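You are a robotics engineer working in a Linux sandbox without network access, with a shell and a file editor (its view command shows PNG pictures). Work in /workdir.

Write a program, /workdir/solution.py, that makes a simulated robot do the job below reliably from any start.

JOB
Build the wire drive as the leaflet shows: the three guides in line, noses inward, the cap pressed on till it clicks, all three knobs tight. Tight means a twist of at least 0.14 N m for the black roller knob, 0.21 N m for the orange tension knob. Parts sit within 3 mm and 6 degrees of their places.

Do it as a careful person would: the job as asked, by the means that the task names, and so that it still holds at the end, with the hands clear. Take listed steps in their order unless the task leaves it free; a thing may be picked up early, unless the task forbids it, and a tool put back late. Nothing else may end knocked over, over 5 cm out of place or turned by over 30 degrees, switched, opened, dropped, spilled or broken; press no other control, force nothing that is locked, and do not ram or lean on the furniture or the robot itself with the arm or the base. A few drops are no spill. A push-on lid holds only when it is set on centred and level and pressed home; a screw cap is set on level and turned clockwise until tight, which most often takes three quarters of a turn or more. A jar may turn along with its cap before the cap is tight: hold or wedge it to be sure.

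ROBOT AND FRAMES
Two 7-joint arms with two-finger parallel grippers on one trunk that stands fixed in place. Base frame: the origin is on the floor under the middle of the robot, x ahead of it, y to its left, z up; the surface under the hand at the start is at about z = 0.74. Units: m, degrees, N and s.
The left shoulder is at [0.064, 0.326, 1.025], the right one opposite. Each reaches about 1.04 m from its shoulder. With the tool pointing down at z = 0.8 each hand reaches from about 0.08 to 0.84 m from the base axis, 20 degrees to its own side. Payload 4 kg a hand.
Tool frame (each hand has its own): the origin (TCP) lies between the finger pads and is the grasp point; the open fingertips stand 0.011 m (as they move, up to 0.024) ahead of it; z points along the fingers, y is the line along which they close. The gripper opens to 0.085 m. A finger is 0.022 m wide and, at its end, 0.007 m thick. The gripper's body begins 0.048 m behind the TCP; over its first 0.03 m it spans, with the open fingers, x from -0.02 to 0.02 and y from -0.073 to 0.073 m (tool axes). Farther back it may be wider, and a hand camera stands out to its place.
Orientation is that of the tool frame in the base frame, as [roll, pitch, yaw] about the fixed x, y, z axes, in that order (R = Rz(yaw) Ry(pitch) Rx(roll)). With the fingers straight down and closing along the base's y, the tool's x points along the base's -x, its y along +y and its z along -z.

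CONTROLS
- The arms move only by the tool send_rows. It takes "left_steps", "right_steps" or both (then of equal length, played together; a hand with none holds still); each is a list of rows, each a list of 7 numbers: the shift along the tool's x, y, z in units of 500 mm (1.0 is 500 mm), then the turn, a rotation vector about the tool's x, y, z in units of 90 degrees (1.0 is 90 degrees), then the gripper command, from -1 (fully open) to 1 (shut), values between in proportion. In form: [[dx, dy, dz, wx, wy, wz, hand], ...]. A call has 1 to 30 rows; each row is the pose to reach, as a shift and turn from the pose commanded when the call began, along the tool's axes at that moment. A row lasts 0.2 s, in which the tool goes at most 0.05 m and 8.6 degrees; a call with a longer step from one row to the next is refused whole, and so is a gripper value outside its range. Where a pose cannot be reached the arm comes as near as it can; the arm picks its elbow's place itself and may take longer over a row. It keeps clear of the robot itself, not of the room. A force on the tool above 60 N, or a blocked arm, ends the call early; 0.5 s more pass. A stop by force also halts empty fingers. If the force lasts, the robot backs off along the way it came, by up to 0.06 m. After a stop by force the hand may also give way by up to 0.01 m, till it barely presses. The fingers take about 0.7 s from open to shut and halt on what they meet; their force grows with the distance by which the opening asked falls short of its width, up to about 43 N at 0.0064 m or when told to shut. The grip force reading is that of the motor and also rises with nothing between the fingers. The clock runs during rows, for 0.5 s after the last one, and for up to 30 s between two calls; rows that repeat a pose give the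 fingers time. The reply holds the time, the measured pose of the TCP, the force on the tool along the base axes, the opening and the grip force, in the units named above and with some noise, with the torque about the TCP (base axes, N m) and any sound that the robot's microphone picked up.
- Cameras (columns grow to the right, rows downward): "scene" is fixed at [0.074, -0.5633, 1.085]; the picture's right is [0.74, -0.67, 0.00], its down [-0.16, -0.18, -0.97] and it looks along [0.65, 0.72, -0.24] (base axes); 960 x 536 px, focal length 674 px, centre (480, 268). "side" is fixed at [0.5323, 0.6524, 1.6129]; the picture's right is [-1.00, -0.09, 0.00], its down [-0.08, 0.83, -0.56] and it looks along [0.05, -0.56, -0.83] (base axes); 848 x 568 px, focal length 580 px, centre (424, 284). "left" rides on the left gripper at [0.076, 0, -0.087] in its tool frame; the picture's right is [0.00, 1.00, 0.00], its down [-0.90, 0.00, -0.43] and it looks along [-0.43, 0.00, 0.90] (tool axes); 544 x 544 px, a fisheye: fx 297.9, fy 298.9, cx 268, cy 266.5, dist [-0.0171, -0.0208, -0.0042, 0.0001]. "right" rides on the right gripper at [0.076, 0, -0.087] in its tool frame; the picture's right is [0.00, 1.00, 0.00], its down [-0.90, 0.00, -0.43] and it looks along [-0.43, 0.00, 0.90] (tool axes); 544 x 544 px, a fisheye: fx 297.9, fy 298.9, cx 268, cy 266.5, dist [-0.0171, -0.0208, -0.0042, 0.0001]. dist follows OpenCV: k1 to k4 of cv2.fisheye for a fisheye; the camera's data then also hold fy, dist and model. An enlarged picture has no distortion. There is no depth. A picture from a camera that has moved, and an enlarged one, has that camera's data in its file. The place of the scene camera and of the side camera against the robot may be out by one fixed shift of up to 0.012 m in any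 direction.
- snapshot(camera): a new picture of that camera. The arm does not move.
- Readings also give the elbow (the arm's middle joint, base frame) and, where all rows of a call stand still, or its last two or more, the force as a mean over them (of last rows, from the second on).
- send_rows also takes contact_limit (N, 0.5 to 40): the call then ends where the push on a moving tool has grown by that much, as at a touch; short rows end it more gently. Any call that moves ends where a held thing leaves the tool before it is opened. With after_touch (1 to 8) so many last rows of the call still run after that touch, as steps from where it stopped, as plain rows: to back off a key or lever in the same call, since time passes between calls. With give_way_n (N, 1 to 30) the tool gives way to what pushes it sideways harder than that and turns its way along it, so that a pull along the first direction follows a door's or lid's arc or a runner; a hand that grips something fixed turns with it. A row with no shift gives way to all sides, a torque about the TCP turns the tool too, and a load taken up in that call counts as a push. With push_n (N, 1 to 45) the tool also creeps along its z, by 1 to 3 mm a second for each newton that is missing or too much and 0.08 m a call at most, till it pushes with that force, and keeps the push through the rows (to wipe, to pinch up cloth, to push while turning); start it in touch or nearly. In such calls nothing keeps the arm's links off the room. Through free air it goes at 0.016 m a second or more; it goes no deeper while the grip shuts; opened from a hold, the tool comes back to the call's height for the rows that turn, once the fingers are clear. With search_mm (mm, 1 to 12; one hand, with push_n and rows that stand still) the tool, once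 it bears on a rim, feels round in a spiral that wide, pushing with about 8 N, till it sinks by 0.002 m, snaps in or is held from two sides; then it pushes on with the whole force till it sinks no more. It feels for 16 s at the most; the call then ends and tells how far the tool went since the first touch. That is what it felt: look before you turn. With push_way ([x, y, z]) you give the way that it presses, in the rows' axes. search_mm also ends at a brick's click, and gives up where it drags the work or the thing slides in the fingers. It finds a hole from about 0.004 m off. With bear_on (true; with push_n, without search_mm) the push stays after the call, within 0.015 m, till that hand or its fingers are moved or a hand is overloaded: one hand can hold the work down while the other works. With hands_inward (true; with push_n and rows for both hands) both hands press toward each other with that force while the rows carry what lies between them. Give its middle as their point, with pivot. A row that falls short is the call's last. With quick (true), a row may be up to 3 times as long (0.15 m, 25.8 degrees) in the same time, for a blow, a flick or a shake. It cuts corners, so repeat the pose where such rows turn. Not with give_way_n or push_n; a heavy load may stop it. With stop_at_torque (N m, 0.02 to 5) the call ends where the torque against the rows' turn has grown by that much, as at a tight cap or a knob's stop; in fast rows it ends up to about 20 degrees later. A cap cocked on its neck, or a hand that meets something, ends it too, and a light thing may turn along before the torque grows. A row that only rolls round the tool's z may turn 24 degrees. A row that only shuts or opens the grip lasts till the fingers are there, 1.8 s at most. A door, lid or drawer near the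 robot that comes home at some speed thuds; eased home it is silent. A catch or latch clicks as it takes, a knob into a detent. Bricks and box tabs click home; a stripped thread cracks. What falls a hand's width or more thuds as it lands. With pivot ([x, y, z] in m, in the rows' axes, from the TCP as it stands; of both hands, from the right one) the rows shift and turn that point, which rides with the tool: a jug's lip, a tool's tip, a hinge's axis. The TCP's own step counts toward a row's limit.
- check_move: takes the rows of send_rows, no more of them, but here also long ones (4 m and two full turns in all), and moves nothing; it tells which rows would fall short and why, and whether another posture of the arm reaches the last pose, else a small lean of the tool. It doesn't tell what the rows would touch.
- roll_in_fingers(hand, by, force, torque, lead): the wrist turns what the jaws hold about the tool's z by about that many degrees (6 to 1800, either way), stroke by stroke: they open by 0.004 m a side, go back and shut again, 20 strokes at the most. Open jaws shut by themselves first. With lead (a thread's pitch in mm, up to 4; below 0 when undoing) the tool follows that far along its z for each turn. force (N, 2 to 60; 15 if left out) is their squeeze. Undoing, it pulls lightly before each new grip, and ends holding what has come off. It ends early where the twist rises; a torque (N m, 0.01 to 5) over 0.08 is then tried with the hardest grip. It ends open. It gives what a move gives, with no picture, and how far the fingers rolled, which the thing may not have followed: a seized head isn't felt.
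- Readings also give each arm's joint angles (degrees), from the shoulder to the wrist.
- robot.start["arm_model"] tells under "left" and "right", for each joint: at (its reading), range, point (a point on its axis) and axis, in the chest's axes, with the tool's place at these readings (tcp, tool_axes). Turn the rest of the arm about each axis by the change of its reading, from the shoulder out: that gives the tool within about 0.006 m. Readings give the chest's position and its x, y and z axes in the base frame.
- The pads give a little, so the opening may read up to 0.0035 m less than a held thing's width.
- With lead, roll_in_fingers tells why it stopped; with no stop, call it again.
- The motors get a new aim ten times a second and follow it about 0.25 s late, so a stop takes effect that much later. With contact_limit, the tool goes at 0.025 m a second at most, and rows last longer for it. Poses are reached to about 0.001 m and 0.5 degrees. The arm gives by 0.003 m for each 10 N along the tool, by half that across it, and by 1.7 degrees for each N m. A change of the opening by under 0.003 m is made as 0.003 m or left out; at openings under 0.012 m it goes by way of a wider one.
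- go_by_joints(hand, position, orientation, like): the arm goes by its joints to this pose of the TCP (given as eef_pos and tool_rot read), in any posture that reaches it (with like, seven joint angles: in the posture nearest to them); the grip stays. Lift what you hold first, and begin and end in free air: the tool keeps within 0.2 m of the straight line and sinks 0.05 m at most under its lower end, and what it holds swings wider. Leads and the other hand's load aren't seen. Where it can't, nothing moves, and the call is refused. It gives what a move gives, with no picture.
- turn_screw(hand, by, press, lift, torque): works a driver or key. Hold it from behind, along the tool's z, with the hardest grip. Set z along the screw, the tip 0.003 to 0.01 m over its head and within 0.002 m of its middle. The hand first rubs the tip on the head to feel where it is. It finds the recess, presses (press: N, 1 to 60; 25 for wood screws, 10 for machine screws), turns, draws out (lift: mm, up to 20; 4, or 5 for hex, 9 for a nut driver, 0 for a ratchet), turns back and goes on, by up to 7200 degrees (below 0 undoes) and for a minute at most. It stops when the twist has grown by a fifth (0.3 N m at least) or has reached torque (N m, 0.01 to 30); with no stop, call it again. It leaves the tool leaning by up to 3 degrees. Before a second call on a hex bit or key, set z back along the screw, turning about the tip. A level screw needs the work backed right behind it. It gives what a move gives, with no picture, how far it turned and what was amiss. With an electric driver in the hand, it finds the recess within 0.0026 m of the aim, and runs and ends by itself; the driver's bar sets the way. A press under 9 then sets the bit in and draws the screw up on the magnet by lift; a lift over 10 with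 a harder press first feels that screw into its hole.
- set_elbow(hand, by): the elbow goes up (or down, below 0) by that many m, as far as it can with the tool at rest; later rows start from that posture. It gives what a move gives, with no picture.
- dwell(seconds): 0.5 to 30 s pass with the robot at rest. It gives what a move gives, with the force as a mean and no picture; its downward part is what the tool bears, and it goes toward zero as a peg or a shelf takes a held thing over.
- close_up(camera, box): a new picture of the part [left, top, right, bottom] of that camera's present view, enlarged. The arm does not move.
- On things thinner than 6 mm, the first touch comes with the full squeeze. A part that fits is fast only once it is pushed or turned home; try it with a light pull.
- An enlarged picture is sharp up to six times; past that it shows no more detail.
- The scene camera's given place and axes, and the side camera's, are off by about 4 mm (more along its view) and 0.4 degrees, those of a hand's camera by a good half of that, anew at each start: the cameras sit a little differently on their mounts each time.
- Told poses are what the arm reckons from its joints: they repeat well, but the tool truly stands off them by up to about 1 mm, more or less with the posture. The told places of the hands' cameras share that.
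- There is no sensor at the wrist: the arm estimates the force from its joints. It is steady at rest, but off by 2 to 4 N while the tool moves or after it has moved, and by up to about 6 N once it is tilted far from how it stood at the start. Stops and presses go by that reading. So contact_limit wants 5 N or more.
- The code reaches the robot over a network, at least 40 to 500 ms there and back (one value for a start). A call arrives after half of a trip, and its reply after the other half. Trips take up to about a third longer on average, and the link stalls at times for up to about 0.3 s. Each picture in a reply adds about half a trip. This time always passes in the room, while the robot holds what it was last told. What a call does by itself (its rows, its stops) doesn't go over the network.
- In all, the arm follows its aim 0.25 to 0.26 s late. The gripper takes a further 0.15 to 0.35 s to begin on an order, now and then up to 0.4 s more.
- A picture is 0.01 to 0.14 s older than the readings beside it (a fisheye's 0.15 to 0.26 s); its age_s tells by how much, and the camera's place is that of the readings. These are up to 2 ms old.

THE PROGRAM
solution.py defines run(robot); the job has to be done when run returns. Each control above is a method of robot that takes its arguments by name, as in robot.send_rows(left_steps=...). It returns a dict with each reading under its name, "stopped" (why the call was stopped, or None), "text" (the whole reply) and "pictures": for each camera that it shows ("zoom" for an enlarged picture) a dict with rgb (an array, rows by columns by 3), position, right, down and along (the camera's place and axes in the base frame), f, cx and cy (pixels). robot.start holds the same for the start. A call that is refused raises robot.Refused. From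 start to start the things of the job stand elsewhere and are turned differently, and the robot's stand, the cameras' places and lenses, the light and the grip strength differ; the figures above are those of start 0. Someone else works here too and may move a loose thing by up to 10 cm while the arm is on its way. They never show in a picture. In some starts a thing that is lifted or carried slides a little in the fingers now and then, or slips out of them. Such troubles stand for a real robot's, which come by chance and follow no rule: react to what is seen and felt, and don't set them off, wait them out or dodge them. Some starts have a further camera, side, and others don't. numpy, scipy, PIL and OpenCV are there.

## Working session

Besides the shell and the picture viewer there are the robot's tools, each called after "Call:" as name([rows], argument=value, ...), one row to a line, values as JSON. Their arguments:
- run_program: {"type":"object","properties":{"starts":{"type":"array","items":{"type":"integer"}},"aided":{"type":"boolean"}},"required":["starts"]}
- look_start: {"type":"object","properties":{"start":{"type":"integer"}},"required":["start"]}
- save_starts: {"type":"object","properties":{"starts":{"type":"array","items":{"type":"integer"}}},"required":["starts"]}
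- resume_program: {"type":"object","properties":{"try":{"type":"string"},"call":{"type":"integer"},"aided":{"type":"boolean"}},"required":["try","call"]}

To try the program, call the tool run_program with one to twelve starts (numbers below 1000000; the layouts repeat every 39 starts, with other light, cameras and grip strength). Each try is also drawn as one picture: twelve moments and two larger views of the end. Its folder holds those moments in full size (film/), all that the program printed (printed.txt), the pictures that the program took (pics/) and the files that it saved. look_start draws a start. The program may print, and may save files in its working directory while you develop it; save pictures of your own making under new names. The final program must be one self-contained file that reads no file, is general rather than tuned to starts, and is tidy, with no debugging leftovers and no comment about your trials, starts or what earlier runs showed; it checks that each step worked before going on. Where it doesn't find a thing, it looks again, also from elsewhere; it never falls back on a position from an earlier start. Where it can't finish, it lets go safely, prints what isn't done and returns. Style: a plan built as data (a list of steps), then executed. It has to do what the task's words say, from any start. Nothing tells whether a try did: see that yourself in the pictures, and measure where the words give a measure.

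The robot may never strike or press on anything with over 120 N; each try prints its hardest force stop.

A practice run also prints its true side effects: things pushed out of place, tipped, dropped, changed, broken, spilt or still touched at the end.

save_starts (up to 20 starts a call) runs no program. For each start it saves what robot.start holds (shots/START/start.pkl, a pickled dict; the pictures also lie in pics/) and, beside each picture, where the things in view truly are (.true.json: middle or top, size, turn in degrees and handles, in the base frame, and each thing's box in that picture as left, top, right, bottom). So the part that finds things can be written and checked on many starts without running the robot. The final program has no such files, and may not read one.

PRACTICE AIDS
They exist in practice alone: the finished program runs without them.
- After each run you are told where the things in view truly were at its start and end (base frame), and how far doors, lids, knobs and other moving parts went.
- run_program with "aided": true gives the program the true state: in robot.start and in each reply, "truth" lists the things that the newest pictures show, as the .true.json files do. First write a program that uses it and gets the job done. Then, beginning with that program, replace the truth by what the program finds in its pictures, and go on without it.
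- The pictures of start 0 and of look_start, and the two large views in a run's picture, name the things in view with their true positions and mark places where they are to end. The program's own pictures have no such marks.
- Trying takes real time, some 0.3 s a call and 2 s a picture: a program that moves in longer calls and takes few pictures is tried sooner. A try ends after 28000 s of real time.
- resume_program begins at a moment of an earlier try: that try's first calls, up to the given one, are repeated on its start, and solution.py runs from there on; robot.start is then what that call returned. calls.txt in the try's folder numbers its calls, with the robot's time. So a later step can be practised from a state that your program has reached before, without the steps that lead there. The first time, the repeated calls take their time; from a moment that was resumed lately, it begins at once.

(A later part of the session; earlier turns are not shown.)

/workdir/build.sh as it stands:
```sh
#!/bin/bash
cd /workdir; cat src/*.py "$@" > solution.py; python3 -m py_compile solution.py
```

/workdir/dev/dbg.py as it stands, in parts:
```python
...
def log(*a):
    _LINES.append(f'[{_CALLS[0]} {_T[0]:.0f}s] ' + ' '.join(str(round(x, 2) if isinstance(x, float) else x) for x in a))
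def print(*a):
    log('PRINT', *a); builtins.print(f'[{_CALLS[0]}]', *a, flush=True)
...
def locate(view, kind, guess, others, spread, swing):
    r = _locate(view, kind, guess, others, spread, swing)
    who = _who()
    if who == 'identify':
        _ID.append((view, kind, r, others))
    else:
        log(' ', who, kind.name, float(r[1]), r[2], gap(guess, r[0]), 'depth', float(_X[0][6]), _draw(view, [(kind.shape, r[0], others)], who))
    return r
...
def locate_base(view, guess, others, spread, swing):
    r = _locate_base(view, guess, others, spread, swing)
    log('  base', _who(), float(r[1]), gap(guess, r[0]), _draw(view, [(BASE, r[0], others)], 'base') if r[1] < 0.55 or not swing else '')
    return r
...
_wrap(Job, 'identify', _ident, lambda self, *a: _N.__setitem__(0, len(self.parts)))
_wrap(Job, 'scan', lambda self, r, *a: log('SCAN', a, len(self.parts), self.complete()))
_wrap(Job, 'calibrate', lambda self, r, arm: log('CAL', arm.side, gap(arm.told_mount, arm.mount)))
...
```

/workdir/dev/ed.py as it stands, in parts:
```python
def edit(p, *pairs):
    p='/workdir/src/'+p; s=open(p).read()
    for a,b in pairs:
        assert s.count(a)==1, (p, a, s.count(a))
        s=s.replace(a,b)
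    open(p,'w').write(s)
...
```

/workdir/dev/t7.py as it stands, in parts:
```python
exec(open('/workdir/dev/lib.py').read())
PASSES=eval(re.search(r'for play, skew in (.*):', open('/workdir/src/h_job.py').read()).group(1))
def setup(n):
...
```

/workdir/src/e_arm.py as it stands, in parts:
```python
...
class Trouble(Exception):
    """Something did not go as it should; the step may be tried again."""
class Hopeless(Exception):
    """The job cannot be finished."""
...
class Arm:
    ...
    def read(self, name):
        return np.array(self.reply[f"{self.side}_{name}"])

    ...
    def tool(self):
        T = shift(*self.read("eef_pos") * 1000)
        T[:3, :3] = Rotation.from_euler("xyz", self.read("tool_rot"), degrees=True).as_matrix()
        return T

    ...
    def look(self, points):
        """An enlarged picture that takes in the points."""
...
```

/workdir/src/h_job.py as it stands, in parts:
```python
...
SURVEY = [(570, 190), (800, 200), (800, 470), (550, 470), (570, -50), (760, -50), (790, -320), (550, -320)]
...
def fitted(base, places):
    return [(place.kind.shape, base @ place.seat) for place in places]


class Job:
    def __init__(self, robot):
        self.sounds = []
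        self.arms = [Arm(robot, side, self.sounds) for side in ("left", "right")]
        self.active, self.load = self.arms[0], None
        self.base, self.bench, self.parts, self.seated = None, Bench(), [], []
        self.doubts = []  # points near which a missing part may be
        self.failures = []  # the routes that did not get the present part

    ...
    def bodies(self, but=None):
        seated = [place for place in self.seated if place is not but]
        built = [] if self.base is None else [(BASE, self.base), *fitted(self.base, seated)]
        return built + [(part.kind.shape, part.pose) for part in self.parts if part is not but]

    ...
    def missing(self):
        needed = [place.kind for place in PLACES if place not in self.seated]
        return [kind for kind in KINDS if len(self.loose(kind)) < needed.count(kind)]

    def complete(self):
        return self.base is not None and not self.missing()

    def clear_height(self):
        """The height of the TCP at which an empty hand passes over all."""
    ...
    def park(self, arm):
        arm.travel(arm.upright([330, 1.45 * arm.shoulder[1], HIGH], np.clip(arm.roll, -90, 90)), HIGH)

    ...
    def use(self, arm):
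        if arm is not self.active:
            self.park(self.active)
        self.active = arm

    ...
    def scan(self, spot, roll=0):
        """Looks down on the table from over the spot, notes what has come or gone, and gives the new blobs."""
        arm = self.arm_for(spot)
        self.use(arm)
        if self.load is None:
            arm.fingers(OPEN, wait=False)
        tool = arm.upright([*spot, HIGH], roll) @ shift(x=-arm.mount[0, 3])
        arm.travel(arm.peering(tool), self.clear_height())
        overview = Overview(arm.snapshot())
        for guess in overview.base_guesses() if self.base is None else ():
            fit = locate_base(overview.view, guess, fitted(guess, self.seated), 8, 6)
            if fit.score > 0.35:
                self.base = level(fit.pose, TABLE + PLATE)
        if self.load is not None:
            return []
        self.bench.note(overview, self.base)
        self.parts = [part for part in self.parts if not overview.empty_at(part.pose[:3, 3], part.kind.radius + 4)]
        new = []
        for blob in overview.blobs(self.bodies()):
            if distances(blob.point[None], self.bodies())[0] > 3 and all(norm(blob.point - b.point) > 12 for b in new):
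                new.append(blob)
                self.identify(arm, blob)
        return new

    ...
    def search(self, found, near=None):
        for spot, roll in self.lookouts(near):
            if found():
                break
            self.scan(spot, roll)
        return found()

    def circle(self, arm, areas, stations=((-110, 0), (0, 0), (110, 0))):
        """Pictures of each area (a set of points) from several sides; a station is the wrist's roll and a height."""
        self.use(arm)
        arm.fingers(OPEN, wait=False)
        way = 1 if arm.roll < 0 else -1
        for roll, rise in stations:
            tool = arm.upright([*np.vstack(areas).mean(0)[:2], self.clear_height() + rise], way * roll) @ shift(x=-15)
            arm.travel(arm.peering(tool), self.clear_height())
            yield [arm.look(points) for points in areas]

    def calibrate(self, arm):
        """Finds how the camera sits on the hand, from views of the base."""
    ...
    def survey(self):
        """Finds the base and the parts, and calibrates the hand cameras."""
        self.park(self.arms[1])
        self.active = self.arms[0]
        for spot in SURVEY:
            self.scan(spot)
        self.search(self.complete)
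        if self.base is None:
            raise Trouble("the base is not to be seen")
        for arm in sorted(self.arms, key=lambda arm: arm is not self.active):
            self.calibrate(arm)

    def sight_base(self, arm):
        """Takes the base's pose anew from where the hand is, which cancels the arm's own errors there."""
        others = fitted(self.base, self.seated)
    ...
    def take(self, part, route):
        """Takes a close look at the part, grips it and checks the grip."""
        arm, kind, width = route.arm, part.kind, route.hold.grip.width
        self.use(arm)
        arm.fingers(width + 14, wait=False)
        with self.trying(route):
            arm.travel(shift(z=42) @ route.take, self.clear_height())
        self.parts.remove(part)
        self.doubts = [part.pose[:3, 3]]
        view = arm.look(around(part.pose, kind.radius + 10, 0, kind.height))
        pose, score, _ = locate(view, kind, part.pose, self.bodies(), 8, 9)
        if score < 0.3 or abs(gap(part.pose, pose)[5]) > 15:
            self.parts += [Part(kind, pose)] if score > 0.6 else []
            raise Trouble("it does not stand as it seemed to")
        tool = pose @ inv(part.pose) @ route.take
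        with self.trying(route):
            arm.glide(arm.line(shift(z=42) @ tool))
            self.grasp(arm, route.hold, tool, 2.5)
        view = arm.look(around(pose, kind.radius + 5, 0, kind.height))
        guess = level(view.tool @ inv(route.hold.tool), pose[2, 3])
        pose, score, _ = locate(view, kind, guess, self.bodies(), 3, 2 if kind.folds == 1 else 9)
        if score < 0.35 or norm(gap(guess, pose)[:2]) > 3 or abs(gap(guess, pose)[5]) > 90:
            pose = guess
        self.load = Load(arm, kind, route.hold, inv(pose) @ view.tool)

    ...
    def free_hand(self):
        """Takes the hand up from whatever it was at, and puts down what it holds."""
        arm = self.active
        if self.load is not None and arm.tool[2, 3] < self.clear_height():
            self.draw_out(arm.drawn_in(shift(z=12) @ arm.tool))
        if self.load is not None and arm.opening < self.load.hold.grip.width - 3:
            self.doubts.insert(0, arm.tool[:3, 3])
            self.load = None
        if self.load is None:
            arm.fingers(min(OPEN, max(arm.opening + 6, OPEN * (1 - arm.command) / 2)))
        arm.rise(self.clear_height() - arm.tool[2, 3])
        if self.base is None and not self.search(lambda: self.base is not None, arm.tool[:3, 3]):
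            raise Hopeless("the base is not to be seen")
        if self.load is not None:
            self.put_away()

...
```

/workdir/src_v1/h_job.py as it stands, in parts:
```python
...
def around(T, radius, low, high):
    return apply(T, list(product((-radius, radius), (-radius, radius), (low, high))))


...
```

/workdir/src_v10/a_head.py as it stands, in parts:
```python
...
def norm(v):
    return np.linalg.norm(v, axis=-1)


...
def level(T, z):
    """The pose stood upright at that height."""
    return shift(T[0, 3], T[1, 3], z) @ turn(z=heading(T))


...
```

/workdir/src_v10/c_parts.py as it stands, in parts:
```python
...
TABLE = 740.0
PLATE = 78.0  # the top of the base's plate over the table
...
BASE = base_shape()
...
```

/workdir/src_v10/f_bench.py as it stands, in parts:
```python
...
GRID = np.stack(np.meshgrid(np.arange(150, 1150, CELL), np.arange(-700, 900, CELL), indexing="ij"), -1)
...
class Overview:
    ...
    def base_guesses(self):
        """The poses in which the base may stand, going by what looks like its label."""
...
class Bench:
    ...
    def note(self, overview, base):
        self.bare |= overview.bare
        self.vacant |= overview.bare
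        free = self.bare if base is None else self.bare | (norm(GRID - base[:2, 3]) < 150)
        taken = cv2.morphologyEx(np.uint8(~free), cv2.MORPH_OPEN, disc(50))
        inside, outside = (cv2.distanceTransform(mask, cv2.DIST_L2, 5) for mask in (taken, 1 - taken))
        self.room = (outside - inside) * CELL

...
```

```bash
cd /workdir; cat > /tmp/e.py <<'EOF'
exec(open('/workdir/dev/ed.py').read())
edit('h_job.py',
 ('''        for guess in overview.base_guesses() if self.base is None else ():
            fit = locate_base(overview.view, guess, fitted(guess, self.seated), 8, 6)
            if fit.score > 0.35:
                self.base = level(fit.pose, TABLE + PLATE)
        if self.load is not None:
            return []
''', '''        if self.base is None:
            for guess in overview.base_guesses():
                fit = locate_base(overview.view, guess, fitted(guess, self.seated), 8, 6)
                if fit.score > 0.35:
                    self.base = level(fit.pose, TABLE + PLATE)
            return []
'''),
 ('''        """Finds the base and the parts, and calibrates the hand cameras."""
        self.park(self.arms[1])
        self.active = self.arms[0]
        for spot in SURVEY:
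            self.scan(spot)
        self.search(self.complete)
        if self.base is None:
            raise Trouble("the base is not to be seen")
        for arm in sorted(self.arms, key=lambda arm: arm is not self.active):
            self.calibrate(arm)
''', '''        """Finds the base, calibrates the hand cameras on it, and then finds the parts."""
        self.use(self.arms[0])
        self.find_base(None)
        for arm in sorted(self.arms, key=lambda arm: arm is not self.active):
            self.calibrate(arm)
        for spot in SURVEY:
            self.scan(spot)
        self.search(lambda: not self.missing())
'''),
 ('''    def complete(self):
        return self.base is not None and not self.missing()

''', ''),
 ('self.active, self.load = self.arms[0], None', 'self.active, self.load = self.arms[1], None'),
 ('''    def circle(self, arm''', '''    def find_base(self, near):
        if not self.search(lambda: self.base is not None, near):
            raise Hopeless("the base is not to be seen")

    def circle(self, arm'''),
 ('''        if self.base is None and not self.search(lambda: self.base is not None, arm.tool[:3, 3]):
            raise Hopeless("the base is not to be seen")
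''', '''        self.find_base(arm.tool[:3, 3])
'''),
 ('''        view = arm.look(around(part.pose, kind.radius + 10, 0, kind.height))
        pose, score, _ = locate(view, kind, part.pose, self.bodies(), 8, 9)''', '''        view = arm.look(around(part.pose, kind.radius + 10, 0, kind.height))
        pose, score, _ = locate(view, kind, part.pose, self.bodies(), 9, 9)'''),
)
edit('f_bench.py', ('free = self.bare if base is None else self.bare | (norm(GRID - base[:2, 3]) < 150)', 'free = self.bare | (norm(GRID - base[:2, 3]) < 150)'))
edit('h_job.py', ('''        built = [] if self.base is None else [(BASE, self.base), *fitted(self.base, seated)]
        return built + [(part.kind.shape, part.pose) for part in self.parts if part is not but]''', '''        loose = [(part.kind.shape, part.pose) for part in self.parts if part is not but]
        return [(BASE, self.base), *fitted(self.base, seated), *loose]'''))
s=open('/workdir/dev/dbg.py').read()
s=s.replace("len(self.parts), self.complete()))", "len(self.parts), not self.missing()))")
open('/workdir/dev/dbg.py','w').write(s)
EOF
python3 /tmp/e.py; grep -n "self.bodies\|self.base is None" src/h_job.py | wc -l
python3 - <<'EOF'
import glob,re,numpy as np
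rows=[]
for f in sorted(glob.glob('/workdir/runs/0[2-4][0-9]_*/log.txt')):
    if f.split('/')[3][:3] not in ('033','034','046','029','030','031','032'): continue
    L=open(f).read().split('\n'); take=None
    for i,l in enumerate(L):
        if ' TAKE ' in l: take=np.array([float(x) for x in re.search(r'\[([^\]]*)\]',l[l.index('TAKE'):]).group(1).split()])
        g=re.search(r'LOST (.*?) \[(.*?)\] (\d+) base \[(.*?)\]',l)
        if g:
            p=np.array([float(x) for x in g.group(2).split()]); b=np.array([float(x) for x in g.group(4).split()])
            h=[m for m in L[i:i+400] if 'HUNTED' in m]
            hh=re.search(r'HUNTED \D+ ([\d.]+) \[(.*?)\]',h[0]) if h else None
            q=np.array([float(x) for x in hh.group(2).split()]) if hh else None
            print(f.split('/')[3], g.group(1)[-12:].ljust(12),'z',round(p[2]),'from take',round(np.linalg.norm(p[:2]-take)),'to base',round(np.linalg.norm(p[:2]-b)), 'lean', hh and round(float(hh.group(1))), 'went', hh and round(np.linalg.norm(q[:2]-p[:2])), 'z', hh and round(q[2]))
EOF
```

```text
17Traceback (most recent call last):
  File "<stdin>", line 14, in <module>
TypeError: unsupported operand type(s) for -: 'float' and 'NoneType'
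```

```bash
cd /workdir; cat > dev/drops.py <<'EOF'
import glob,re,sys,numpy as np
for f in sorted(glob.glob('/workdir/runs/0[2-9][0-9]_*/log.txt')):
    if f.split('/')[3][:3] < sys.argv[1]: continue
    L=open(f).read().split('\n'); take=None
    for i,l in enumerate(L):
        if ' TAKE ' in l: take=np.array([float(x) for x in re.search(r'\[([^\]]*)\]',l[l.index('TAKE'):]).group(1).split()])
        g=re.search(r'LOST (.*?) \[(.*?)\] (\d+) base \[(.*?)\]',l)
        if g and take is not None:
            p=np.array([float(x) for x in g.group(2).split()]); b=np.array([float(x) for x in g.group(4).split()])
            h=[m for m in L[i:i+400] if 'HUNTED' in m]
            hh=re.search(r'HUNTED \D+ ([\d.]+) \[(.*?)\]',h[0]) if h else None
            q=np.array([float(x) for x in hh.group(2).split()]) if hh else None
            print(f.split('/')[3], g.group(1)[-12:].ljust(12),'z',round(p[2]),'from take',round(np.linalg.norm(p[:2]-take)),'to base',round(np.linalg.norm(p[:2]-b)), 'lean', hh and round(float(hh.group(1))), 'went', hh and round(np.linalg.norm(q[:2]-p[:2])), 'z', hh and round(q[2]))
EOF
python3 dev/drops.py 029
```

```text
029_start211 brass pinion z 768 from take 54 to base 423 lean 0 went 15 z 745
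030_start237 k drive gear z 777 from take 1 to base 474 lean 0 went 10 z 751
030_start237 k drive gear z 777 from take 3 to base 163 lean 0 went 0 z 751
030_start237 ssure roller z 775 from take 4 to base 415 lean 0 went 3 z 751
030_start237 outlet guide z 778 from take 3 to base 269 lean 0 went 3 z 756
030_start240  feed roller z 765 from take 1 to base 362 lean 0 went 19 z 746
030_start241  feed roller z 765 from take 1 to base 266 lean 0 went 0 z 746
030_start249 centre guide z 916 from take 406 to base 1 lean 91 went 11 z 824
030_start249  inlet guide z 916 from take 1 to base 227 lean 0 went 96 z 756
030_start253 ssure bridge z 913 from take 2 to base 270 lean 0 went 98 z 750
030_start253 tension knob z 782 from take 2 to base 261 lean 90 went 87 z 753
030_start253 tension knob z 800 from take 138 to base 271 lean None went None z None
031_start274 ssure roller z 775 from take 3 to base 131 lean 0 went 2 z 751
031_start291 k drive gear z 776 from take 5 to base 468 lean 0 went 3 z 751
033_start286 brass pinion z 766 from take 1 to base 491 lean 0 went 38 z 745
033_start286 centre guide z 778 from take 3 to base 146 lean 90 went 19 z 747
033_start286 k drive gear z 777 from take 1 to base 198 lean 0 went 1 z 751
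033_start312  feed roller z 765 from take 1 to base 173 lean 0 went 26 z 746
033_start313 ow shaft cap z 906 from take 3 to base 505 lean None went None z None
033_start321 ssure roller z 776 from take 2 to base 271 lean 0 went 1 z 751
033_start331 k drive gear z 777 from take 1 to base 214 lean 0 went 8 z 751
033_start331 outlet guide z 778 from take 3 to base 262 lean 76 went 195 z 835
034_start314 brass pinion z 905 from take 1 to base 151 lean 90 went 131 z 832
034_start325 ssure roller z 777 from take 1 to base 108 lean 0 went 41 z 751
034_start331 outlet guide z 778 from take 3 to base 378 lean 89 went 30 z 749
034_start331 outlet guide z 916 from take 81 to base 301 lean 90 went 163 z 749
046_start20 k drive gear z 777 from take 3 to base 180 lean 0 went 3 z 751
046_start20  feed roller z 766 from take 2 to base 210 lean 0 went 9 z 746
046_start27 k drive gear z 916 from take 7 to base 369 lean 0 went 1 z 751
046_start27  feed roller z 765 from take 6 to base 406 lean 0 went 3 z 746
```

```bash
cd /workdir; ./build.sh dev/dbg.py; cat > dev/verdict.py <<'EOF'
"""Checks pasted end states; reads lines from stdin."""
EOF
awk 'length>120' src/*.py | wc -l
```

```text
0
```

Call:
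run_program(starts=[351,354,358,363,371,372,373,375,376,377,379,380], aided=true)

```text
start 351: the program ran to its end; ended at 2106 s after 1080 calls; force stops 0; side effects: none; picture: runs/047_start351/film.png
truly, at the start (base frame, m): wire drive base middle [0.666, -0.014, 0.798], turned -94.0 degrees; brass pinion middle [0.51, 0.032, 0.745], turned -146.0 degrees; white centre guide middle [0.775, 0.318, 0.755], turned 168.0 degrees; black drive gear middle [0.541, 0.387, 0.751], turned 64.0 degrees; grooved feed roller middle [0.693, 0.195, 0.746], turned -167.0 degrees; geared pressure roller middle [0.526, -0.102, 0.751], turned 46.0 degrees; black drive gear middle [0.795, 0.183, 0.751], turned 169.0 degrees; grooved feed roller middle [0.893, 0.296, 0.746], turned 134.0 degrees; geared pressure roller middle [0.84, -0.114, 0.751], turned -112.0 degrees; blue inlet guide middle [0.501, 0.085, 0.756], turned 29.0 degrees; brass outlet guide middle [0.452, 0.14, 0.756], turned 155.0 degrees; red pressure bridge middle [0.603, 0.158, 0.75], turned 50.0 degrees; yellow shaft cap middle [0.728, 0.335, 0.748], turned -28.0 degrees; black roller knob middle [0.558, 0.271, 0.751], turned 37.0 degrees; black roller knob middle [0.695, 0.464, 0.751], turned 161.0 degrees; orange tension knob middle [0.522, -0.233, 0.757], turned -10.0 degrees
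truly, at the end (base frame, m): wire drive base middle [0.666, -0.014, 0.798], turned -94.0 degrees; brass pinion middle [0.628, -0.011, 0.823], turned -146.0 degrees; white centre guide middle [0.664, -0.014, 0.833], turned 85.0 degrees; black drive gear middle [0.646, 0.017, 0.829], turned 31.0 degrees; grooved feed roller middle [0.646, 0.017, 0.834], turned -160.0 degrees; geared pressure roller middle [0.686, 0.014, 0.829], turned 49.0 degrees; black drive gear middle [0.642, -0.042, 0.829], turned 130.0 degrees; grooved feed roller middle [0.642, -0.042, 0.834], turned 19.0 degrees; geared pressure roller middle [0.682, -0.046, 0.829], turned -157.0 degrees; blue inlet guide middle [0.669, 0.049, 0.834], turned -94.0 degrees; brass outlet guide middle [0.659, -0.077, 0.834], turned 86.0 degrees; red pressure bridge middle [0.701, -0.017, 0.851], turned -95.0 degrees; yellow shaft cap middle [0.628, -0.011, 0.837], turned -63.0 degrees; black roller knob middle [0.646, 0.018, 0.852], turned -5.0 degrees; black roller knob middle [0.642, -0.042, 0.852], turned -95.0 degrees; orange tension knob middle [0.716, -0.018, 0.866], turned -4.0 degrees
[261] seat the grooved feed roller: the fingers did not close on it as they should
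[322] seat the grooved feed roller: the left hand was stopped in row 15 (left hand): the held thing left the tool; the commanded pose is now the measured one
[494] seat the geared pressure roller: the right hand was stopped in row 6 (right hand): the held thing left the tool; the commanded pose is now the measured one
[716] seat the orange tension knob: the right hand was stopped in row 16 (right hand): the held thing left the tool; the commanded pose is now the measured one
[816] seat the orange tension knob: the left hand was stopped in row 5 (left hand): the held thing left the tool; the commanded pose is now the measured one
[1080] The wire drive is built.
real 1516 cpu 197 MB 228

start 354: the program ran to its end; ended at 1902 s after 836 calls; force stops 0; side effects: none; picture: runs/047_start354/film.png
truly, at the start (base frame, m): wire drive base middle [0.526, 0.08, 0.798], turned -28.0 degrees; brass pinion middle [0.712, 0.166, 0.745], turned 113.0 degrees; white centre guide middle [0.708, 0.311, 0.755], turned -71.0 degrees; black drive gear middle [0.53, 0.552, 0.751], turned 27.0 degrees; grooved feed roller middle [0.626, 0.308, 0.746], turned -117.0 degrees; geared pressure roller middle [0.687, -0.011, 0.751], turned -48.0 degrees; black drive gear middle [0.561, 0.237, 0.751], turned 93.0 degrees; grooved feed roller middle [0.692, 0.432, 0.746], turned -12.0 degrees; geared pressure roller middle [0.522, -0.337, 0.751], turned 176.0 degrees; blue inlet guide middle [0.363, -0.203, 0.756], turned 98.0 degrees; brass outlet guide middle [0.544, -0.199, 0.756], turned -123.0 degrees; red pressure bridge middle [0.494, -0.115, 0.75], turned -166.0 degrees; yellow shaft cap middle [0.719, 0.101, 0.748], turned 173.0 degrees; black roller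 knob middle [0.478, 0.428, 0.751], turned 21.0 degrees; black roller knob middle [0.42, 0.268, 0.751], turned 28.0 degrees; orange tension knob middle [0.401, -0.075, 0.757], turned 67.0 degrees
truly, at the end (base frame, m): wire drive base middle [0.526, 0.08, 0.798], turned -28.0 degrees; brass pinion middle [0.508, 0.046, 0.823], turned 100.0 degrees; white centre guide middle [0.525, 0.077, 0.833], turned -29.0 degrees; black drive gear middle [0.542, 0.045, 0.829], turned -118.0 degrees; grooved feed roller middle [0.489, 0.074, 0.834], turned -144.0 degrees; geared pressure roller middle [0.561, 0.081, 0.829], turned -46.0 degrees; black drive gear middle [0.489, 0.074, 0.829], turned -173.0 degrees; grooved feed roller middle [0.542, 0.045, 0.834], turned -92.0 degrees; geared pressure roller middle [0.508, 0.109, 0.829], turned -73.0 degrees; blue inlet guide middle [0.47, 0.107, 0.834], turned -28.0 degrees; brass outlet guide middle [0.58, 0.048, 0.834], turned 152.0 degrees; red pressure bridge middle [0.542, 0.109, 0.851], turned -28.0 degrees; yellow shaft cap middle [0.508, 0.046, 0.837], turned 156.0 degrees; black roller knob middle [0.489, 0.074, 0.852], turned 56.0 degrees; black roller knob middle [0.542, 0.045, 0.852], turned 108.0 degrees; orange tension knob middle [0.55, 0.123, 0.866], turned 22.0 degrees
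[219] seat the black drive gear: the left hand was stopped in row 6 (left hand): the held thing left the tool; the commanded pose is now the measured one
[274] seat the black drive gear: the left hand was stopped in row 6 (left hand): the held thing left the tool; the commanded pose is now the measured one
[618] seat the brass outlet guide: the right hand was stopped in row 6 (right hand): the held thing left the tool; the commanded pose is now the measured one
[719] seat the red pressure bridge: the left hand was stopped in row 4 (left hand): the held thing left the tool; the commanded pose is now the measured one
[836] The wire drive is built.
real 1403 cpu 220 MB 205

start 358: the program ran to its end; ended at 1392 s after 671 calls; force stops 0; side effects: none; picture: runs/047_start358/film.png
truly, at the start (base frame, m): wire drive base middle [0.453, -0.026, 0.798], turned -128.0 degrees; brass pinion middle [0.343, 0.426, 0.745], turned -109.0 degrees; white centre guide middle [0.374, 0.235, 0.755], turned 34.0 degrees; black drive gear middle [0.434, 0.151, 0.751], turned 98.0 degrees; grooved feed roller middle [0.657, 0.144, 0.746], turned 115.0 degrees; geared pressure roller middle [0.395, -0.402, 0.751], turned -78.0 degrees; black drive gear middle [0.418, 0.323, 0.751], turned -8.0 degrees; grooved feed roller middle [0.665, 0.033, 0.746], turned 84.0 degrees; geared pressure roller middle [0.651, -0.038, 0.751], turned -22.0 degrees; blue inlet guide middle [0.311, -0.248, 0.756], turned -178.0 degrees; brass outlet guide middle [0.425, -0.31, 0.756], turned -117.0 degrees; red pressure bridge middle [0.527, -0.375, 0.75], turned 146.0 degrees; yellow shaft cap middle [0.7, 0.24, 0.748], turned 160.0 degrees; black roller knob middle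 [0.536, 0.34, 0.751], turned 29.0 degrees; black roller knob middle [0.601, 0.33, 0.751], turned -158.0 degrees; orange tension knob middle [0.639, -0.244, 0.757], turned -110.0 degrees
truly, at the end (base frame, m): wire drive base middle [0.453, -0.026, 0.798], turned -128.0 degrees; brass pinion middle [0.422, -0.003, 0.823], turned -167.0 degrees; white centre guide middle [0.451, -0.024, 0.833], turned 51.0 degrees; black drive gear middle [0.453, 0.012, 0.829], turned 88.0 degrees; grooved feed roller middle [0.416, -0.036, 0.834], turned 56.0 degrees; geared pressure roller middle [0.448, -0.06, 0.829], turned 34.0 degrees; black drive gear middle [0.416, -0.036, 0.829], turned -123.0 degrees; grooved feed roller middle [0.453, 0.011, 0.834], turned 66.0 degrees; geared pressure roller middle [0.485, -0.013, 0.829], turned 44.0 degrees; blue inlet guide middle [0.489, 0.025, 0.834], turned -128.0 degrees; brass outlet guide middle [0.413, -0.074, 0.834], turned 51.0 degrees; red pressure bridge middle [0.48, -0.046, 0.851], turned -128.0 degrees; yellow shaft cap middle [0.422, -0.002, 0.836], turned 122.0 degrees; black roller knob middle [0.417, -0.036, 0.852], turned 99.0 degrees; black roller knob middle [0.454, 0.011, 0.852], turned -46.0 degrees; orange tension knob middle [0.492, -0.056, 0.866], turned -43.0 degrees
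[671] The wire drive is built.
real 1094 cpu 89 MB 198

start 363: the program ran to its end; ended at 1498 s after 713 calls; force stops 0; side effects: none; picture: runs/047_start363/film.png
truly, at the start (base frame, m): wire drive base middle [0.426, -0.069, 0.798], turned -11.0 degrees; brass pinion middle [0.473, 0.372, 0.745], turned -24.0 degrees; white centre guide middle [0.334, 0.355, 0.755], turned 54.0 degrees; black drive gear middle [0.442, 0.134, 0.751], turned 41.0 degrees; grooved feed roller middle [0.339, 0.116, 0.746], turned 132.0 degrees; geared pressure roller middle [0.52, -0.224, 0.751], turned 149.0 degrees; black drive gear middle [0.619, 0.173, 0.751], turned 26.0 degrees; grooved feed roller middle [0.763, 0.278, 0.746], turned 29.0 degrees; geared pressure roller middle [0.625, -0.138, 0.751], turned 80.0 degrees; blue inlet guide middle [0.336, -0.25, 0.756], turned -147.0 degrees; brass outlet guide middle [0.648, -0.269, 0.756], turned 0.0 degrees; red pressure bridge middle [0.647, -0.012, 0.75], turned 92.0 degrees; yellow shaft cap middle [0.607, 0.265, 0.748], turned -85.0 degrees; black roller knob middle [0.529, 0.227, 0.751], turned -168.0 degrees; black roller knob middle [0.447, 0.073, 0.751], turned 56.0 degrees; orange tension knob middle [0.626, -0.332, 0.757], turned -141.0 degrees
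truly, at the end (base frame, m): wire drive base middle [0.426, -0.069, 0.798], turned -11.0 degrees; brass pinion middle [0.419, -0.108, 0.823], turned -63.0 degrees; white centre guide middle [0.426, -0.072, 0.833], turned -12.0 degrees; black drive gear middle [0.451, -0.097, 0.829], turned 25.0 degrees; grooved feed roller middle [0.451, -0.097, 0.834], turned 72.0 degrees; geared pressure roller middle [0.459, -0.058, 0.829], turned 151.0 degrees; black drive gear middle [0.392, -0.086, 0.829], turned 8.0 degrees; grooved feed roller middle [0.392, -0.086, 0.834], turned 18.0 degrees; geared pressure roller middle [0.4, -0.047, 0.829], turned 97.0 degrees; blue inlet guide middle [0.364, -0.06, 0.834], turned -11.0 degrees; brass outlet guide middle [0.486, -0.084, 0.834], turned 169.0 degrees; red pressure bridge middle [0.432, -0.036, 0.851], turned -11.0 degrees; yellow shaft cap middle [0.419, -0.107, 0.836], turned -126.0 degrees; black roller knob middle [0.451, -0.097, 0.852], turned -146.0 degrees; black roller knob middle [0.392, -0.086, 0.852], turned -100.0 degrees; orange tension knob middle [0.435, -0.021, 0.866], turned -1.0 degrees
[460] seat the geared pressure roller: it does not stand as it seemed to
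[713] The wire drive is built.
real 1135 cpu 115 MB 196

start 371: the program ran to its end; ended at 2033 s after 1046 calls; force stops 0; side effects: none; picture: runs/047_start371/film.png
truly, at the start (base frame, m): wire drive base middle [0.701, 0.114, 0.798], turned 90.0 degrees; brass pinion middle [0.587, 0.2, 0.745], turned -179.0 degrees; white centre guide middle [0.777, 0.581, 0.755], turned 55.0 degrees; black drive gear middle [0.577, 0.322, 0.751], turned -178.0 degrees; grooved feed roller middle [0.502, 0.296, 0.746], turned -126.0 degrees; geared pressure roller middle [0.715, -0.204, 0.751], turned 138.0 degrees; black drive gear middle [0.733, 0.291, 0.751], turned 113.0 degrees; grooved feed roller middle [0.821, 0.29, 0.746], turned 22.0 degrees; geared pressure roller middle [0.728, -0.071, 0.751], turned -165.0 degrees; blue inlet guide middle [0.673, 0.308, 0.756], turned -12.0 degrees; brass outlet guide middle [0.624, -0.067, 0.756], turned -17.0 degrees; red pressure bridge middle [0.553, 0.028, 0.75], turned 56.0 degrees; yellow shaft cap middle [0.489, 0.492, 0.748], turned 140.0 degrees; black roller knob middle [0.806, 0.105, 0.751], turned 151.0 degrees; black roller knob middle [0.563, 0.39, 0.751], turned -174.0 degrees; orange tension knob middle [0.731, -0.142, 0.757], turned -27.0 degrees
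truly, at the end (base frame, m): wire drive base middle [0.699, 0.114, 0.798], turned 89.0 degrees; brass pinion middle [0.738, 0.113, 0.823], turned -170.0 degrees; white centre guide middle [0.702, 0.114, 0.833], turned 89.0 degrees; black drive gear middle [0.722, 0.143, 0.829], turned 161.0 degrees; grooved feed roller middle [0.721, 0.082, 0.834], turned -87.0 degrees; geared pressure roller middle [0.683, 0.144, 0.829], turned 103.0 degrees; black drive gear middle [0.721, 0.083, 0.829], turned 33.0 degrees; grooved feed roller middle [0.722, 0.143, 0.834], turned 55.0 degrees; geared pressure roller middle [0.682, 0.084, 0.829], turned -99.0 degrees; blue inlet guide middle [0.701, 0.052, 0.834], turned 89.0 degrees; brass outlet guide middle [0.703, 0.176, 0.834], turned -91.0 degrees; red pressure bridge middle [0.665, 0.114, 0.851], turned 88.0 degrees; yellow shaft cap middle [0.738, 0.113, 0.836], turned -10.0 degrees; black roller knob middle [0.721, 0.083, 0.852], turned -136.0 degrees; black roller knob middle [0.723, 0.143, 0.852], turned -135.0 degrees; orange tension knob middle [0.65, 0.115, 0.866], turned 178.0 degrees
[675] seat the geared pressure roller: the right hand was stopped in row 9 (right hand): the held thing left the tool; the commanded pose is now the measured one
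[714] seat the geared pressure roller: the left hand was stopped in row 6 (left hand): the held thing left the tool; the commanded pose is now the measured one
[788] seat the blue inlet guide: it has slid in the fingers
[954] seat the orange tension knob: the left hand was stopped in row 4 (left hand): the held thing left the tool; the commanded pose is now the measured one
[1046] The wire drive is built.
real 1533 cpu 210 MB 202

start 372: the program ran to its end; ended at 1699 s after 851 calls; force stops 0; side effects: none; picture: runs/047_start372/film.png
truly, at the start (base frame, m): wire drive base middle [0.614, 0.149, 0.798], turned 73.0 degrees; brass pinion middle [0.384, 0.374, 0.745], turned 143.0 degrees; white centre guide middle [0.443, 0.202, 0.755], turned 114.0 degrees; black drive gear middle [0.619, 0.484, 0.751], turned 77.0 degrees; grooved feed roller middle [0.469, 0.615, 0.746], turned -5.0 degrees; geared pressure roller middle [0.746, -0.098, 0.751], turned 123.0 degrees; black drive gear middle [0.372, 0.197, 0.751], turned 115.0 degrees; grooved feed roller middle [0.665, 0.383, 0.746], turned -102.0 degrees; geared pressure roller middle [0.579, -0.218, 0.751], turned 133.0 degrees; blue inlet guide middle [0.493, 0.362, 0.756], turned -56.0 degrees; brass outlet guide middle [0.525, -0.055, 0.756], turned -126.0 degrees; red pressure bridge middle [0.465, -0.154, 0.75], turned 25.0 degrees; yellow shaft cap middle [0.479, 0.051, 0.748], turned 140.0 degrees; black roller knob middle [0.411, 0.445, 0.751], turned -149.0 degrees; black roller knob middle [0.479, 0.53, 0.751], turned 136.0 degrees; orange tension knob middle [0.393, 0.084, 0.757], turned -127.0 degrees
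truly, at the end (base frame, m): wire drive base middle [0.614, 0.149, 0.798], turned 73.0 degrees; brass pinion middle [0.651, 0.138, 0.823], turned 107.0 degrees; white centre guide middle [0.616, 0.148, 0.833], turned 75.0 degrees; black drive gear middle [0.626, 0.114, 0.829], turned 43.0 degrees; grooved feed roller middle [0.645, 0.172, 0.834], turned -107.0 degrees; geared pressure roller middle [0.606, 0.183, 0.829], turned 128.0 degrees; black drive gear middle [0.644, 0.171, 0.829], turned 46.0 degrees; grooved feed roller middle [0.626, 0.114, 0.834], turned -69.0 degrees; geared pressure roller middle [0.589, 0.126, 0.829], turned -171.0 degrees; blue inlet guide middle [0.598, 0.089, 0.834], turned 73.0 degrees; brass outlet guide middle [0.635, 0.208, 0.834], turned -107.0 degrees; red pressure bridge middle [0.582, 0.16, 0.851], turned 73.0 degrees; yellow shaft cap middle [0.651, 0.138, 0.836], turned 154.0 degrees; black roller knob middle [0.644, 0.171, 0.852], turned -14.0 degrees; black roller knob middle [0.627, 0.114, 0.852], turned 79.0 degrees; orange tension knob middle [0.567, 0.164, 0.866], turned -93.0 degrees
[150] seat the brass pinion: it has slid in the fingers
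[190] seat the brass pinion: the left hand was stopped in row 5 (left hand): the held thing left the tool; the commanded pose is now the measured one
[386] seat the grooved feed roller: it has slid in the fingers
[644] seat the geared pressure roller: the left hand was stopped in row 4 (left hand): the held thing left the tool; the commanded pose is now the measured one
[851] The wire drive is built.
real 1327 cpu 161 MB 201

start 373: the program ran to its end; ended at 1502 s after 709 calls; force stops 0; side effects: none; picture: runs/047_start373/film.png
truly, at the start (base frame, m): wire drive base middle [0.556, 0.019, 0.798], turned -104.0 degrees; brass pinion middle [0.663, 0.411, 0.745], turned -168.0 degrees; white centre guide middle [0.482, 0.179, 0.755], turned 106.0 degrees; black drive gear middle [0.802, 0.284, 0.751], turned 110.0 degrees; grooved feed roller middle [0.707, 0.484, 0.746], turned -136.0 degrees; geared pressure roller middle [0.589, -0.143, 0.751], turned 166.0 degrees; black drive gear middle [0.504, 0.383, 0.751], turned -79.0 degrees; grooved feed roller middle [0.702, 0.101, 0.746], turned -31.0 degrees; geared pressure roller middle [0.524, -0.263, 0.751], turned -143.0 degrees; blue inlet guide middle [0.386, -0.126, 0.756], turned -57.0 degrees; brass outlet guide middle [0.392, -0.181, 0.756], turned -42.0 degrees; red pressure bridge middle [0.664, -0.198, 0.75], turned 96.0 degrees; yellow shaft cap middle [0.397, 0.069, 0.748], turned -85.0 degrees; black roller knob middle [0.379, 0.396, 0.751], turned -25.0 degrees; black roller knob middle [0.807, 0.356, 0.751], turned 166.0 degrees; orange tension knob middle [0.527, -0.123, 0.757], turned 90.0 degrees
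truly, at the end (base frame, m): wire drive base middle [0.556, 0.019, 0.798], turned -104.0 degrees; brass pinion middle [0.518, 0.028, 0.823], turned 166.0 degrees; white centre guide middle [0.553, 0.019, 0.833], turned 77.0 degrees; black drive gear middle [0.526, -0.005, 0.829], turned 68.0 degrees; grooved feed roller middle [0.526, -0.005, 0.834], turned 132.0 degrees; geared pressure roller middle [0.566, -0.015, 0.829], turned -176.0 degrees; black drive gear middle [0.541, 0.053, 0.829], turned -113.0 degrees; grooved feed roller middle [0.541, 0.054, 0.834], turned 5.0 degrees; geared pressure roller middle [0.58, 0.043, 0.829], turned -158.0 degrees; blue inlet guide middle [0.568, 0.08, 0.834], turned -104.0 degrees; brass outlet guide middle [0.538, -0.041, 0.834], turned 76.0 degrees; red pressure bridge middle [0.589, 0.011, 0.851], turned -104.0 degrees; yellow shaft cap middle [0.519, 0.028, 0.836], turned -89.0 degrees; black roller knob middle [0.541, 0.053, 0.852], turned 40.0 degrees; black roller knob middle [0.527, -0.005, 0.852], turned -110.0 degrees; orange tension knob middle [0.604, 0.007, 0.866], turned -87.0 degrees
[270] seat the grooved feed roller: the fingers did not close on it as they should
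[709] The wire drive is built.
real 1180 cpu 106 MB 205

start 375: the program ran to its end; ended at 1758 s after 718 calls; force stops 0; side effects: none; picture: runs/047_start375/film.png
truly, at the start (base frame, m): wire drive base middle [0.662, 0.106, 0.798], turned -90.0 degrees; brass pinion middle [0.654, 0.269, 0.745], turned -26.0 degrees; white centre guide middle [0.664, 0.316, 0.755], turned 73.0 degrees; black drive gear middle [0.491, 0.505, 0.751], turned -99.0 degrees; grooved feed roller middle [0.538, 0.218, 0.746], turned -19.0 degrees; geared pressure roller middle [0.532, -0.291, 0.751], turned 121.0 degrees; black drive gear middle [0.758, 0.447, 0.751], turned -115.0 degrees; grooved feed roller middle [0.538, 0.299, 0.746], turned 177.0 degrees; geared pressure roller middle [0.588, -0.122, 0.751], turned 124.0 degrees; blue inlet guide middle [0.708, -0.334, 0.756], turned -5.0 degrees; brass outlet guide middle [0.562, -0.057, 0.756], turned 118.0 degrees; red pressure bridge middle [0.517, 0.09, 0.75], turned 39.0 degrees; yellow shaft cap middle [0.602, 0.247, 0.748], turned 108.0 degrees; black roller knob middle [0.705, 0.376, 0.751], turned -157.0 degrees; black roller knob middle [0.604, 0.454, 0.751], turned 141.0 degrees; orange tension knob middle [0.798, -0.143, 0.757], turned -168.0 degrees
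truly, at the end (base frame, m): wire drive base middle [0.662, 0.106, 0.798], turned -90.0 degrees; brass pinion middle [0.624, 0.106, 0.823], turned -25.0 degrees; white centre guide middle [0.659, 0.106, 0.833], turned 90.0 degrees; black drive gear middle [0.639, 0.136, 0.829], turned -143.0 degrees; grooved feed roller middle [0.639, 0.136, 0.834], turned -19.0 degrees; geared pressure roller middle [0.68, 0.076, 0.829], turned 154.0 degrees; black drive gear middle [0.64, 0.076, 0.829], turned -152.0 degrees; grooved feed roller middle [0.64, 0.077, 0.834], turned 117.0 degrees; geared pressure roller middle [0.679, 0.136, 0.829], turned -144.0 degrees; blue inlet guide middle [0.659, 0.169, 0.834], turned -90.0 degrees; brass outlet guide middle [0.66, 0.044, 0.834], turned 90.0 degrees; red pressure bridge middle [0.696, 0.106, 0.851], turned -90.0 degrees; yellow shaft cap middle [0.624, 0.106, 0.836], turned 99.0 degrees; black roller knob middle [0.639, 0.136, 0.852], turned 0.0 degrees; black roller knob middle [0.64, 0.076, 0.852], turned -87.0 degrees; orange tension knob middle [0.712, 0.106, 0.866], turned 166.0 degrees
[105] seat the brass pinion: the left hand was stopped in row 4 (left hand): the held thing left the tool; the commanded pose is now the measured one
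[718] The wire drive is built.
real 1209 cpu 96 MB 195

start 376: the program ran to its end; ended at 1402 s after 643 calls; force stops 0; side effects: none; picture: runs/047_start376/film.png
truly, at the start (base frame, m): wire drive base middle [0.573, -0.05, 0.798], turned -90.0 degrees; brass pinion middle [0.592, 0.155, 0.745], turned -80.0 degrees; white centre guide middle [0.639, 0.128, 0.755], turned -123.0 degrees; black drive gear middle [0.707, -0.07, 0.751], turned 142.0 degrees; grooved feed roller middle [0.427, 0.003, 0.746], turned 174.0 degrees; geared pressure roller middle [0.365, -0.113, 0.751], turned 86.0 degrees; black drive gear middle [0.681, 0.031, 0.751], turned 103.0 degrees; grooved feed roller middle [0.479, 0.281, 0.746], turned -145.0 degrees; geared pressure roller middle [0.462, -0.265, 0.751], turned -126.0 degrees; blue inlet guide middle [0.468, -0.187, 0.756], turned 9.0 degrees; brass outlet guide middle [0.737, -0.332, 0.756], turned -68.0 degrees; red pressure bridge middle [0.424, -0.365, 0.75], turned 36.0 degrees; yellow shaft cap middle [0.445, 0.172, 0.748], turned 83.0 degrees; black roller knob middle [0.451, 0.078, 0.751], turned 116.0 degrees; black roller knob middle [0.416, 0.408, 0.751], turned -116.0 degrees; orange tension knob middle [0.566, -0.189, 0.757], turned 91.0 degrees
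truly, at the end (base frame, m): wire drive base middle [0.573, -0.05, 0.798], turned -90.0 degrees; brass pinion middle [0.535, -0.05, 0.823], turned -129.0 degrees; white centre guide middle [0.57, -0.05, 0.833], turned -92.0 degrees; black drive gear middle [0.551, -0.02, 0.829], turned -171.0 degrees; grooved feed roller middle [0.551, -0.019, 0.834], turned 163.0 degrees; geared pressure roller middle [0.591, -0.08, 0.829], turned 81.0 degrees; black drive gear middle [0.551, -0.079, 0.829], turned 36.0 degrees; grooved feed roller middle [0.551, -0.079, 0.834], turned 145.0 degrees; geared pressure roller middle [0.59, -0.019, 0.829], turned -153.0 degrees; blue inlet guide middle [0.57, 0.013, 0.834], turned -90.0 degrees; brass outlet guide middle [0.571, -0.112, 0.834], turned 90.0 degrees; red pressure bridge middle [0.607, -0.05, 0.851], turned -90.0 degrees; yellow shaft cap middle [0.534, -0.05, 0.836], turned 62.0 degrees; black roller knob middle [0.55, -0.02, 0.852], turned -89.0 degrees; black roller knob middle [0.55, -0.08, 0.852], turned 2.0 degrees; orange tension knob middle [0.622, -0.05, 0.866], turned -72.0 degrees
[643] The wire drive is built.
real 1115 cpu 104 MB 190

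start 377: the program ran to its end; ended at 1358 s after 631 calls; force stops 0; side effects: none; picture: runs/047_start377/film.png
truly, at the start (base frame, m): wire drive base middle [0.513, 0.118, 0.798], turned 109.0 degrees; brass pinion middle [0.493, 0.383, 0.745], turned -74.0 degrees; white centre guide middle [0.671, 0.366, 0.755], turned -30.0 degrees; black drive gear middle [0.411, 0.484, 0.751], turned -60.0 degrees; grooved feed roller middle [0.62, -0.037, 0.746], turned 139.0 degrees; geared pressure roller middle [0.568, -0.105, 0.751], turned -171.0 degrees; black drive gear middle [0.417, 0.292, 0.751], turned 7.0 degrees; grooved feed roller middle [0.312, 0.347, 0.746], turned 28.0 degrees; geared pressure roller middle [0.444, -0.32, 0.751], turned -65.0 degrees; blue inlet guide middle [0.383, -0.251, 0.756], turned -5.0 degrees; brass outlet guide middle [0.654, -0.189, 0.756], turned 109.0 degrees; red pressure bridge middle [0.381, -0.08, 0.75], turned 34.0 degrees; yellow shaft cap middle [0.564, 0.396, 0.748], turned 91.0 degrees; black roller knob middle [0.321, 0.434, 0.751], turned -123.0 degrees; black roller knob middle [0.563, 0.558, 0.751], turned -98.0 degrees; orange tension knob middle [0.575, -0.369, 0.757], turned -99.0 degrees
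truly, at the end (base frame, m): wire drive base middle [0.513, 0.118, 0.798], turned 109.0 degrees; brass pinion middle [0.55, 0.13, 0.823], turned -123.0 degrees; white centre guide middle [0.515, 0.118, 0.833], turned -69.0 degrees; black drive gear middle [0.544, 0.096, 0.829], turned -108.0 degrees; grooved feed roller middle [0.544, 0.096, 0.834], turned 158.0 degrees; geared pressure roller middle [0.506, 0.084, 0.829], turned -81.0 degrees; black drive gear middle [0.525, 0.153, 0.829], turned -8.0 degrees; grooved feed roller middle [0.525, 0.153, 0.834], turned -63.0 degrees; geared pressure roller middle [0.487, 0.141, 0.829], turned -53.0 degrees; blue inlet guide middle [0.535, 0.059, 0.834], turned 110.0 degrees; brass outlet guide middle [0.495, 0.178, 0.834], turned -72.0 degrees; red pressure bridge middle [0.48, 0.107, 0.851], turned 109.0 degrees; yellow shaft cap middle [0.549, 0.13, 0.836], turned 60.0 degrees; black roller knob middle [0.525, 0.153, 0.852], turned -25.0 degrees; black roller knob middle [0.544, 0.096, 0.852], turned 18.0 degrees; orange tension knob middle [0.466, 0.102, 0.866], turned -19.0 degrees
[631] The wire drive is built.
real 1060 cpu 92 MB 200

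start 379: the program ran to its end; ended at 1969 s after 911 calls; force stops 0; side effects: none; picture: runs/047_start379/film.png
truly, at the start (base frame, m): wire drive base middle [0.662, 0.019, 0.798], turned -20.0 degrees; brass pinion middle [0.518, 0.289, 0.745], turned -19.0 degrees; white centre guide middle [0.446, 0.361, 0.755], turned -104.0 degrees; black drive gear middle [0.583, 0.381, 0.751], turned 91.0 degrees; grooved feed roller middle [0.633, 0.189, 0.746], turned -6.0 degrees; geared pressure roller middle [0.429, -0.077, 0.751], turned -65.0 degrees; black drive gear middle [0.431, 0.289, 0.751], turned -152.0 degrees; grooved feed roller middle [0.622, 0.606, 0.746], turned -81.0 degrees; geared pressure roller middle [0.452, 0.07, 0.751], turned -6.0 degrees; blue inlet guide middle [0.702, -0.113, 0.756], turned -166.0 degrees; brass outlet guide middle [0.504, 0.011, 0.756], turned -72.0 degrees; red pressure bridge middle [0.486, -0.195, 0.75], turned -6.0 degrees; yellow shaft cap middle [0.549, 0.45, 0.748], turned -97.0 degrees; black roller knob middle [0.758, 0.277, 0.751], turned -38.0 degrees; black roller knob middle [0.736, 0.211, 0.751], turned -92.0 degrees; orange tension knob middle [0.573, -0.211, 0.757], turned 50.0 degrees
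truly, at the end (base frame, m): wire drive base middle [0.662, 0.019, 0.798], turned -20.0 degrees; brass pinion middle [0.65, -0.017, 0.823], turned -71.0 degrees; white centre guide middle [0.662, 0.017, 0.833], turned 162.0 degrees; black drive gear middle [0.627, 0.008, 0.829], turned 52.0 degrees; grooved feed roller middle [0.627, 0.008, 0.834], turned -6.0 degrees; geared pressure roller middle [0.696, 0.025, 0.829], turned -164.0 degrees; black drive gear middle [0.683, -0.013, 0.829], turned 179.0 degrees; grooved feed roller middle [0.683, -0.012, 0.834], turned 91.0 degrees; geared pressure roller middle [0.64, 0.045, 0.829], turned -19.0 degrees; blue inlet guide middle [0.603, 0.038, 0.834], turned -19.0 degrees; brass outlet guide middle [0.72, -0.005, 0.834], turned 160.0 degrees; red pressure bridge middle [0.674, 0.051, 0.851], turned -20.0 degrees; yellow shaft cap middle [0.65, -0.017, 0.837], turned -137.0 degrees; black roller knob middle [0.627, 0.008, 0.852], turned 26.0 degrees; black roller knob middle [0.683, -0.012, 0.852], turned 27.0 degrees; orange tension knob middle [0.679, 0.066, 0.866], turned 102.0 degrees
[129] seat the brass pinion: the left hand was stopped in row 6 (left hand): the held thing left the tool; the commanded pose is now the measured one
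[205] seat the white centre guide: it is not in line
[388] seat the grooved feed roller: the left hand was stopped in row 5 (left hand): the held thing left the tool; the commanded pose is now the measured one
[787] seat the orange tension knob: the right hand was stopped in row 4 (right hand): the held thing left the tool; the commanded pose is now the measured one
[911] The wire drive is built.
real 1322 cpu 143 MB 192

start 380: the program ran to its end; ended at 1730 s after 774 calls; force stops 0; side effects: none; picture: runs/047_start380/film.png
truly, at the start (base frame, m): wire drive base middle [0.566, -0.166, 0.798], turned 72.0 degrees; brass pinion middle [0.434, 0.222, 0.745], turned -98.0 degrees; white centre guide middle [0.485, 0.186, 0.755], turned -36.0 degrees; black drive gear middle [0.745, 0.284, 0.751], turned -161.0 degrees; grooved feed roller middle [0.613, 0.015, 0.746], turned -140.0 degrees; geared pressure roller middle [0.507, -0.46, 0.751], turned 126.0 degrees; black drive gear middle [0.651, 0.259, 0.751], turned -8.0 degrees; grooved feed roller middle [0.495, 0.016, 0.746], turned 90.0 degrees; geared pressure roller middle [0.743, -0.193, 0.751], turned 106.0 degrees; blue inlet guide middle [0.691, -0.244, 0.756], turned -79.0 degrees; brass outlet guide middle [0.423, -0.181, 0.756], turned -143.0 degrees; red pressure bridge middle [0.704, 0.005, 0.75], turned 91.0 degrees; yellow shaft cap middle [0.622, 0.154, 0.748], turned 161.0 degrees; black roller knob middle [0.66, 0.092, 0.751], turned -41.0 degrees; black roller knob middle [0.463, 0.407, 0.751], turned -80.0 degrees; orange tension knob middle [0.69, -0.409, 0.757], turned -123.0 degrees
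truly, at the end (base frame, m): wire drive base middle [0.565, -0.166, 0.798], turned 72.0 degrees; brass pinion middle [0.602, -0.178, 0.823], turned -147.0 degrees; white centre guide middle [0.567, -0.167, 0.833], turned -109.0 degrees; black drive gear middle [0.596, -0.145, 0.829], turned 153.0 degrees; grooved feed roller middle [0.577, -0.202, 0.834], turned -169.0 degrees; geared pressure roller middle [0.558, -0.133, 0.829], turned 143.0 degrees; black drive gear middle [0.577, -0.202, 0.829], turned -26.0 degrees; grooved feed roller middle [0.595, -0.145, 0.834], turned -158.0 degrees; geared pressure roller middle [0.539, -0.189, 0.829], turned 144.0 degrees; blue inlet guide middle [0.548, -0.226, 0.834], turned 71.0 degrees; brass outlet guide middle [0.588, -0.107, 0.834], turned -108.0 degrees; red pressure bridge middle [0.532, -0.156, 0.851], turned 72.0 degrees; yellow shaft cap middle [0.602, -0.178, 0.837], turned 136.0 degrees; black roller knob middle [0.577, -0.202, 0.852], turned -63.0 degrees; black roller knob middle [0.596, -0.145, 0.852], turned 32.0 degrees; orange tension knob middle [0.518, -0.151, 0.866], turned -90.0 degrees
[182] seat the yellow shaft cap: the fingers did not close on it as they should
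[774] The wire drive is built.
real 1194 cpu 100 MB 201
```

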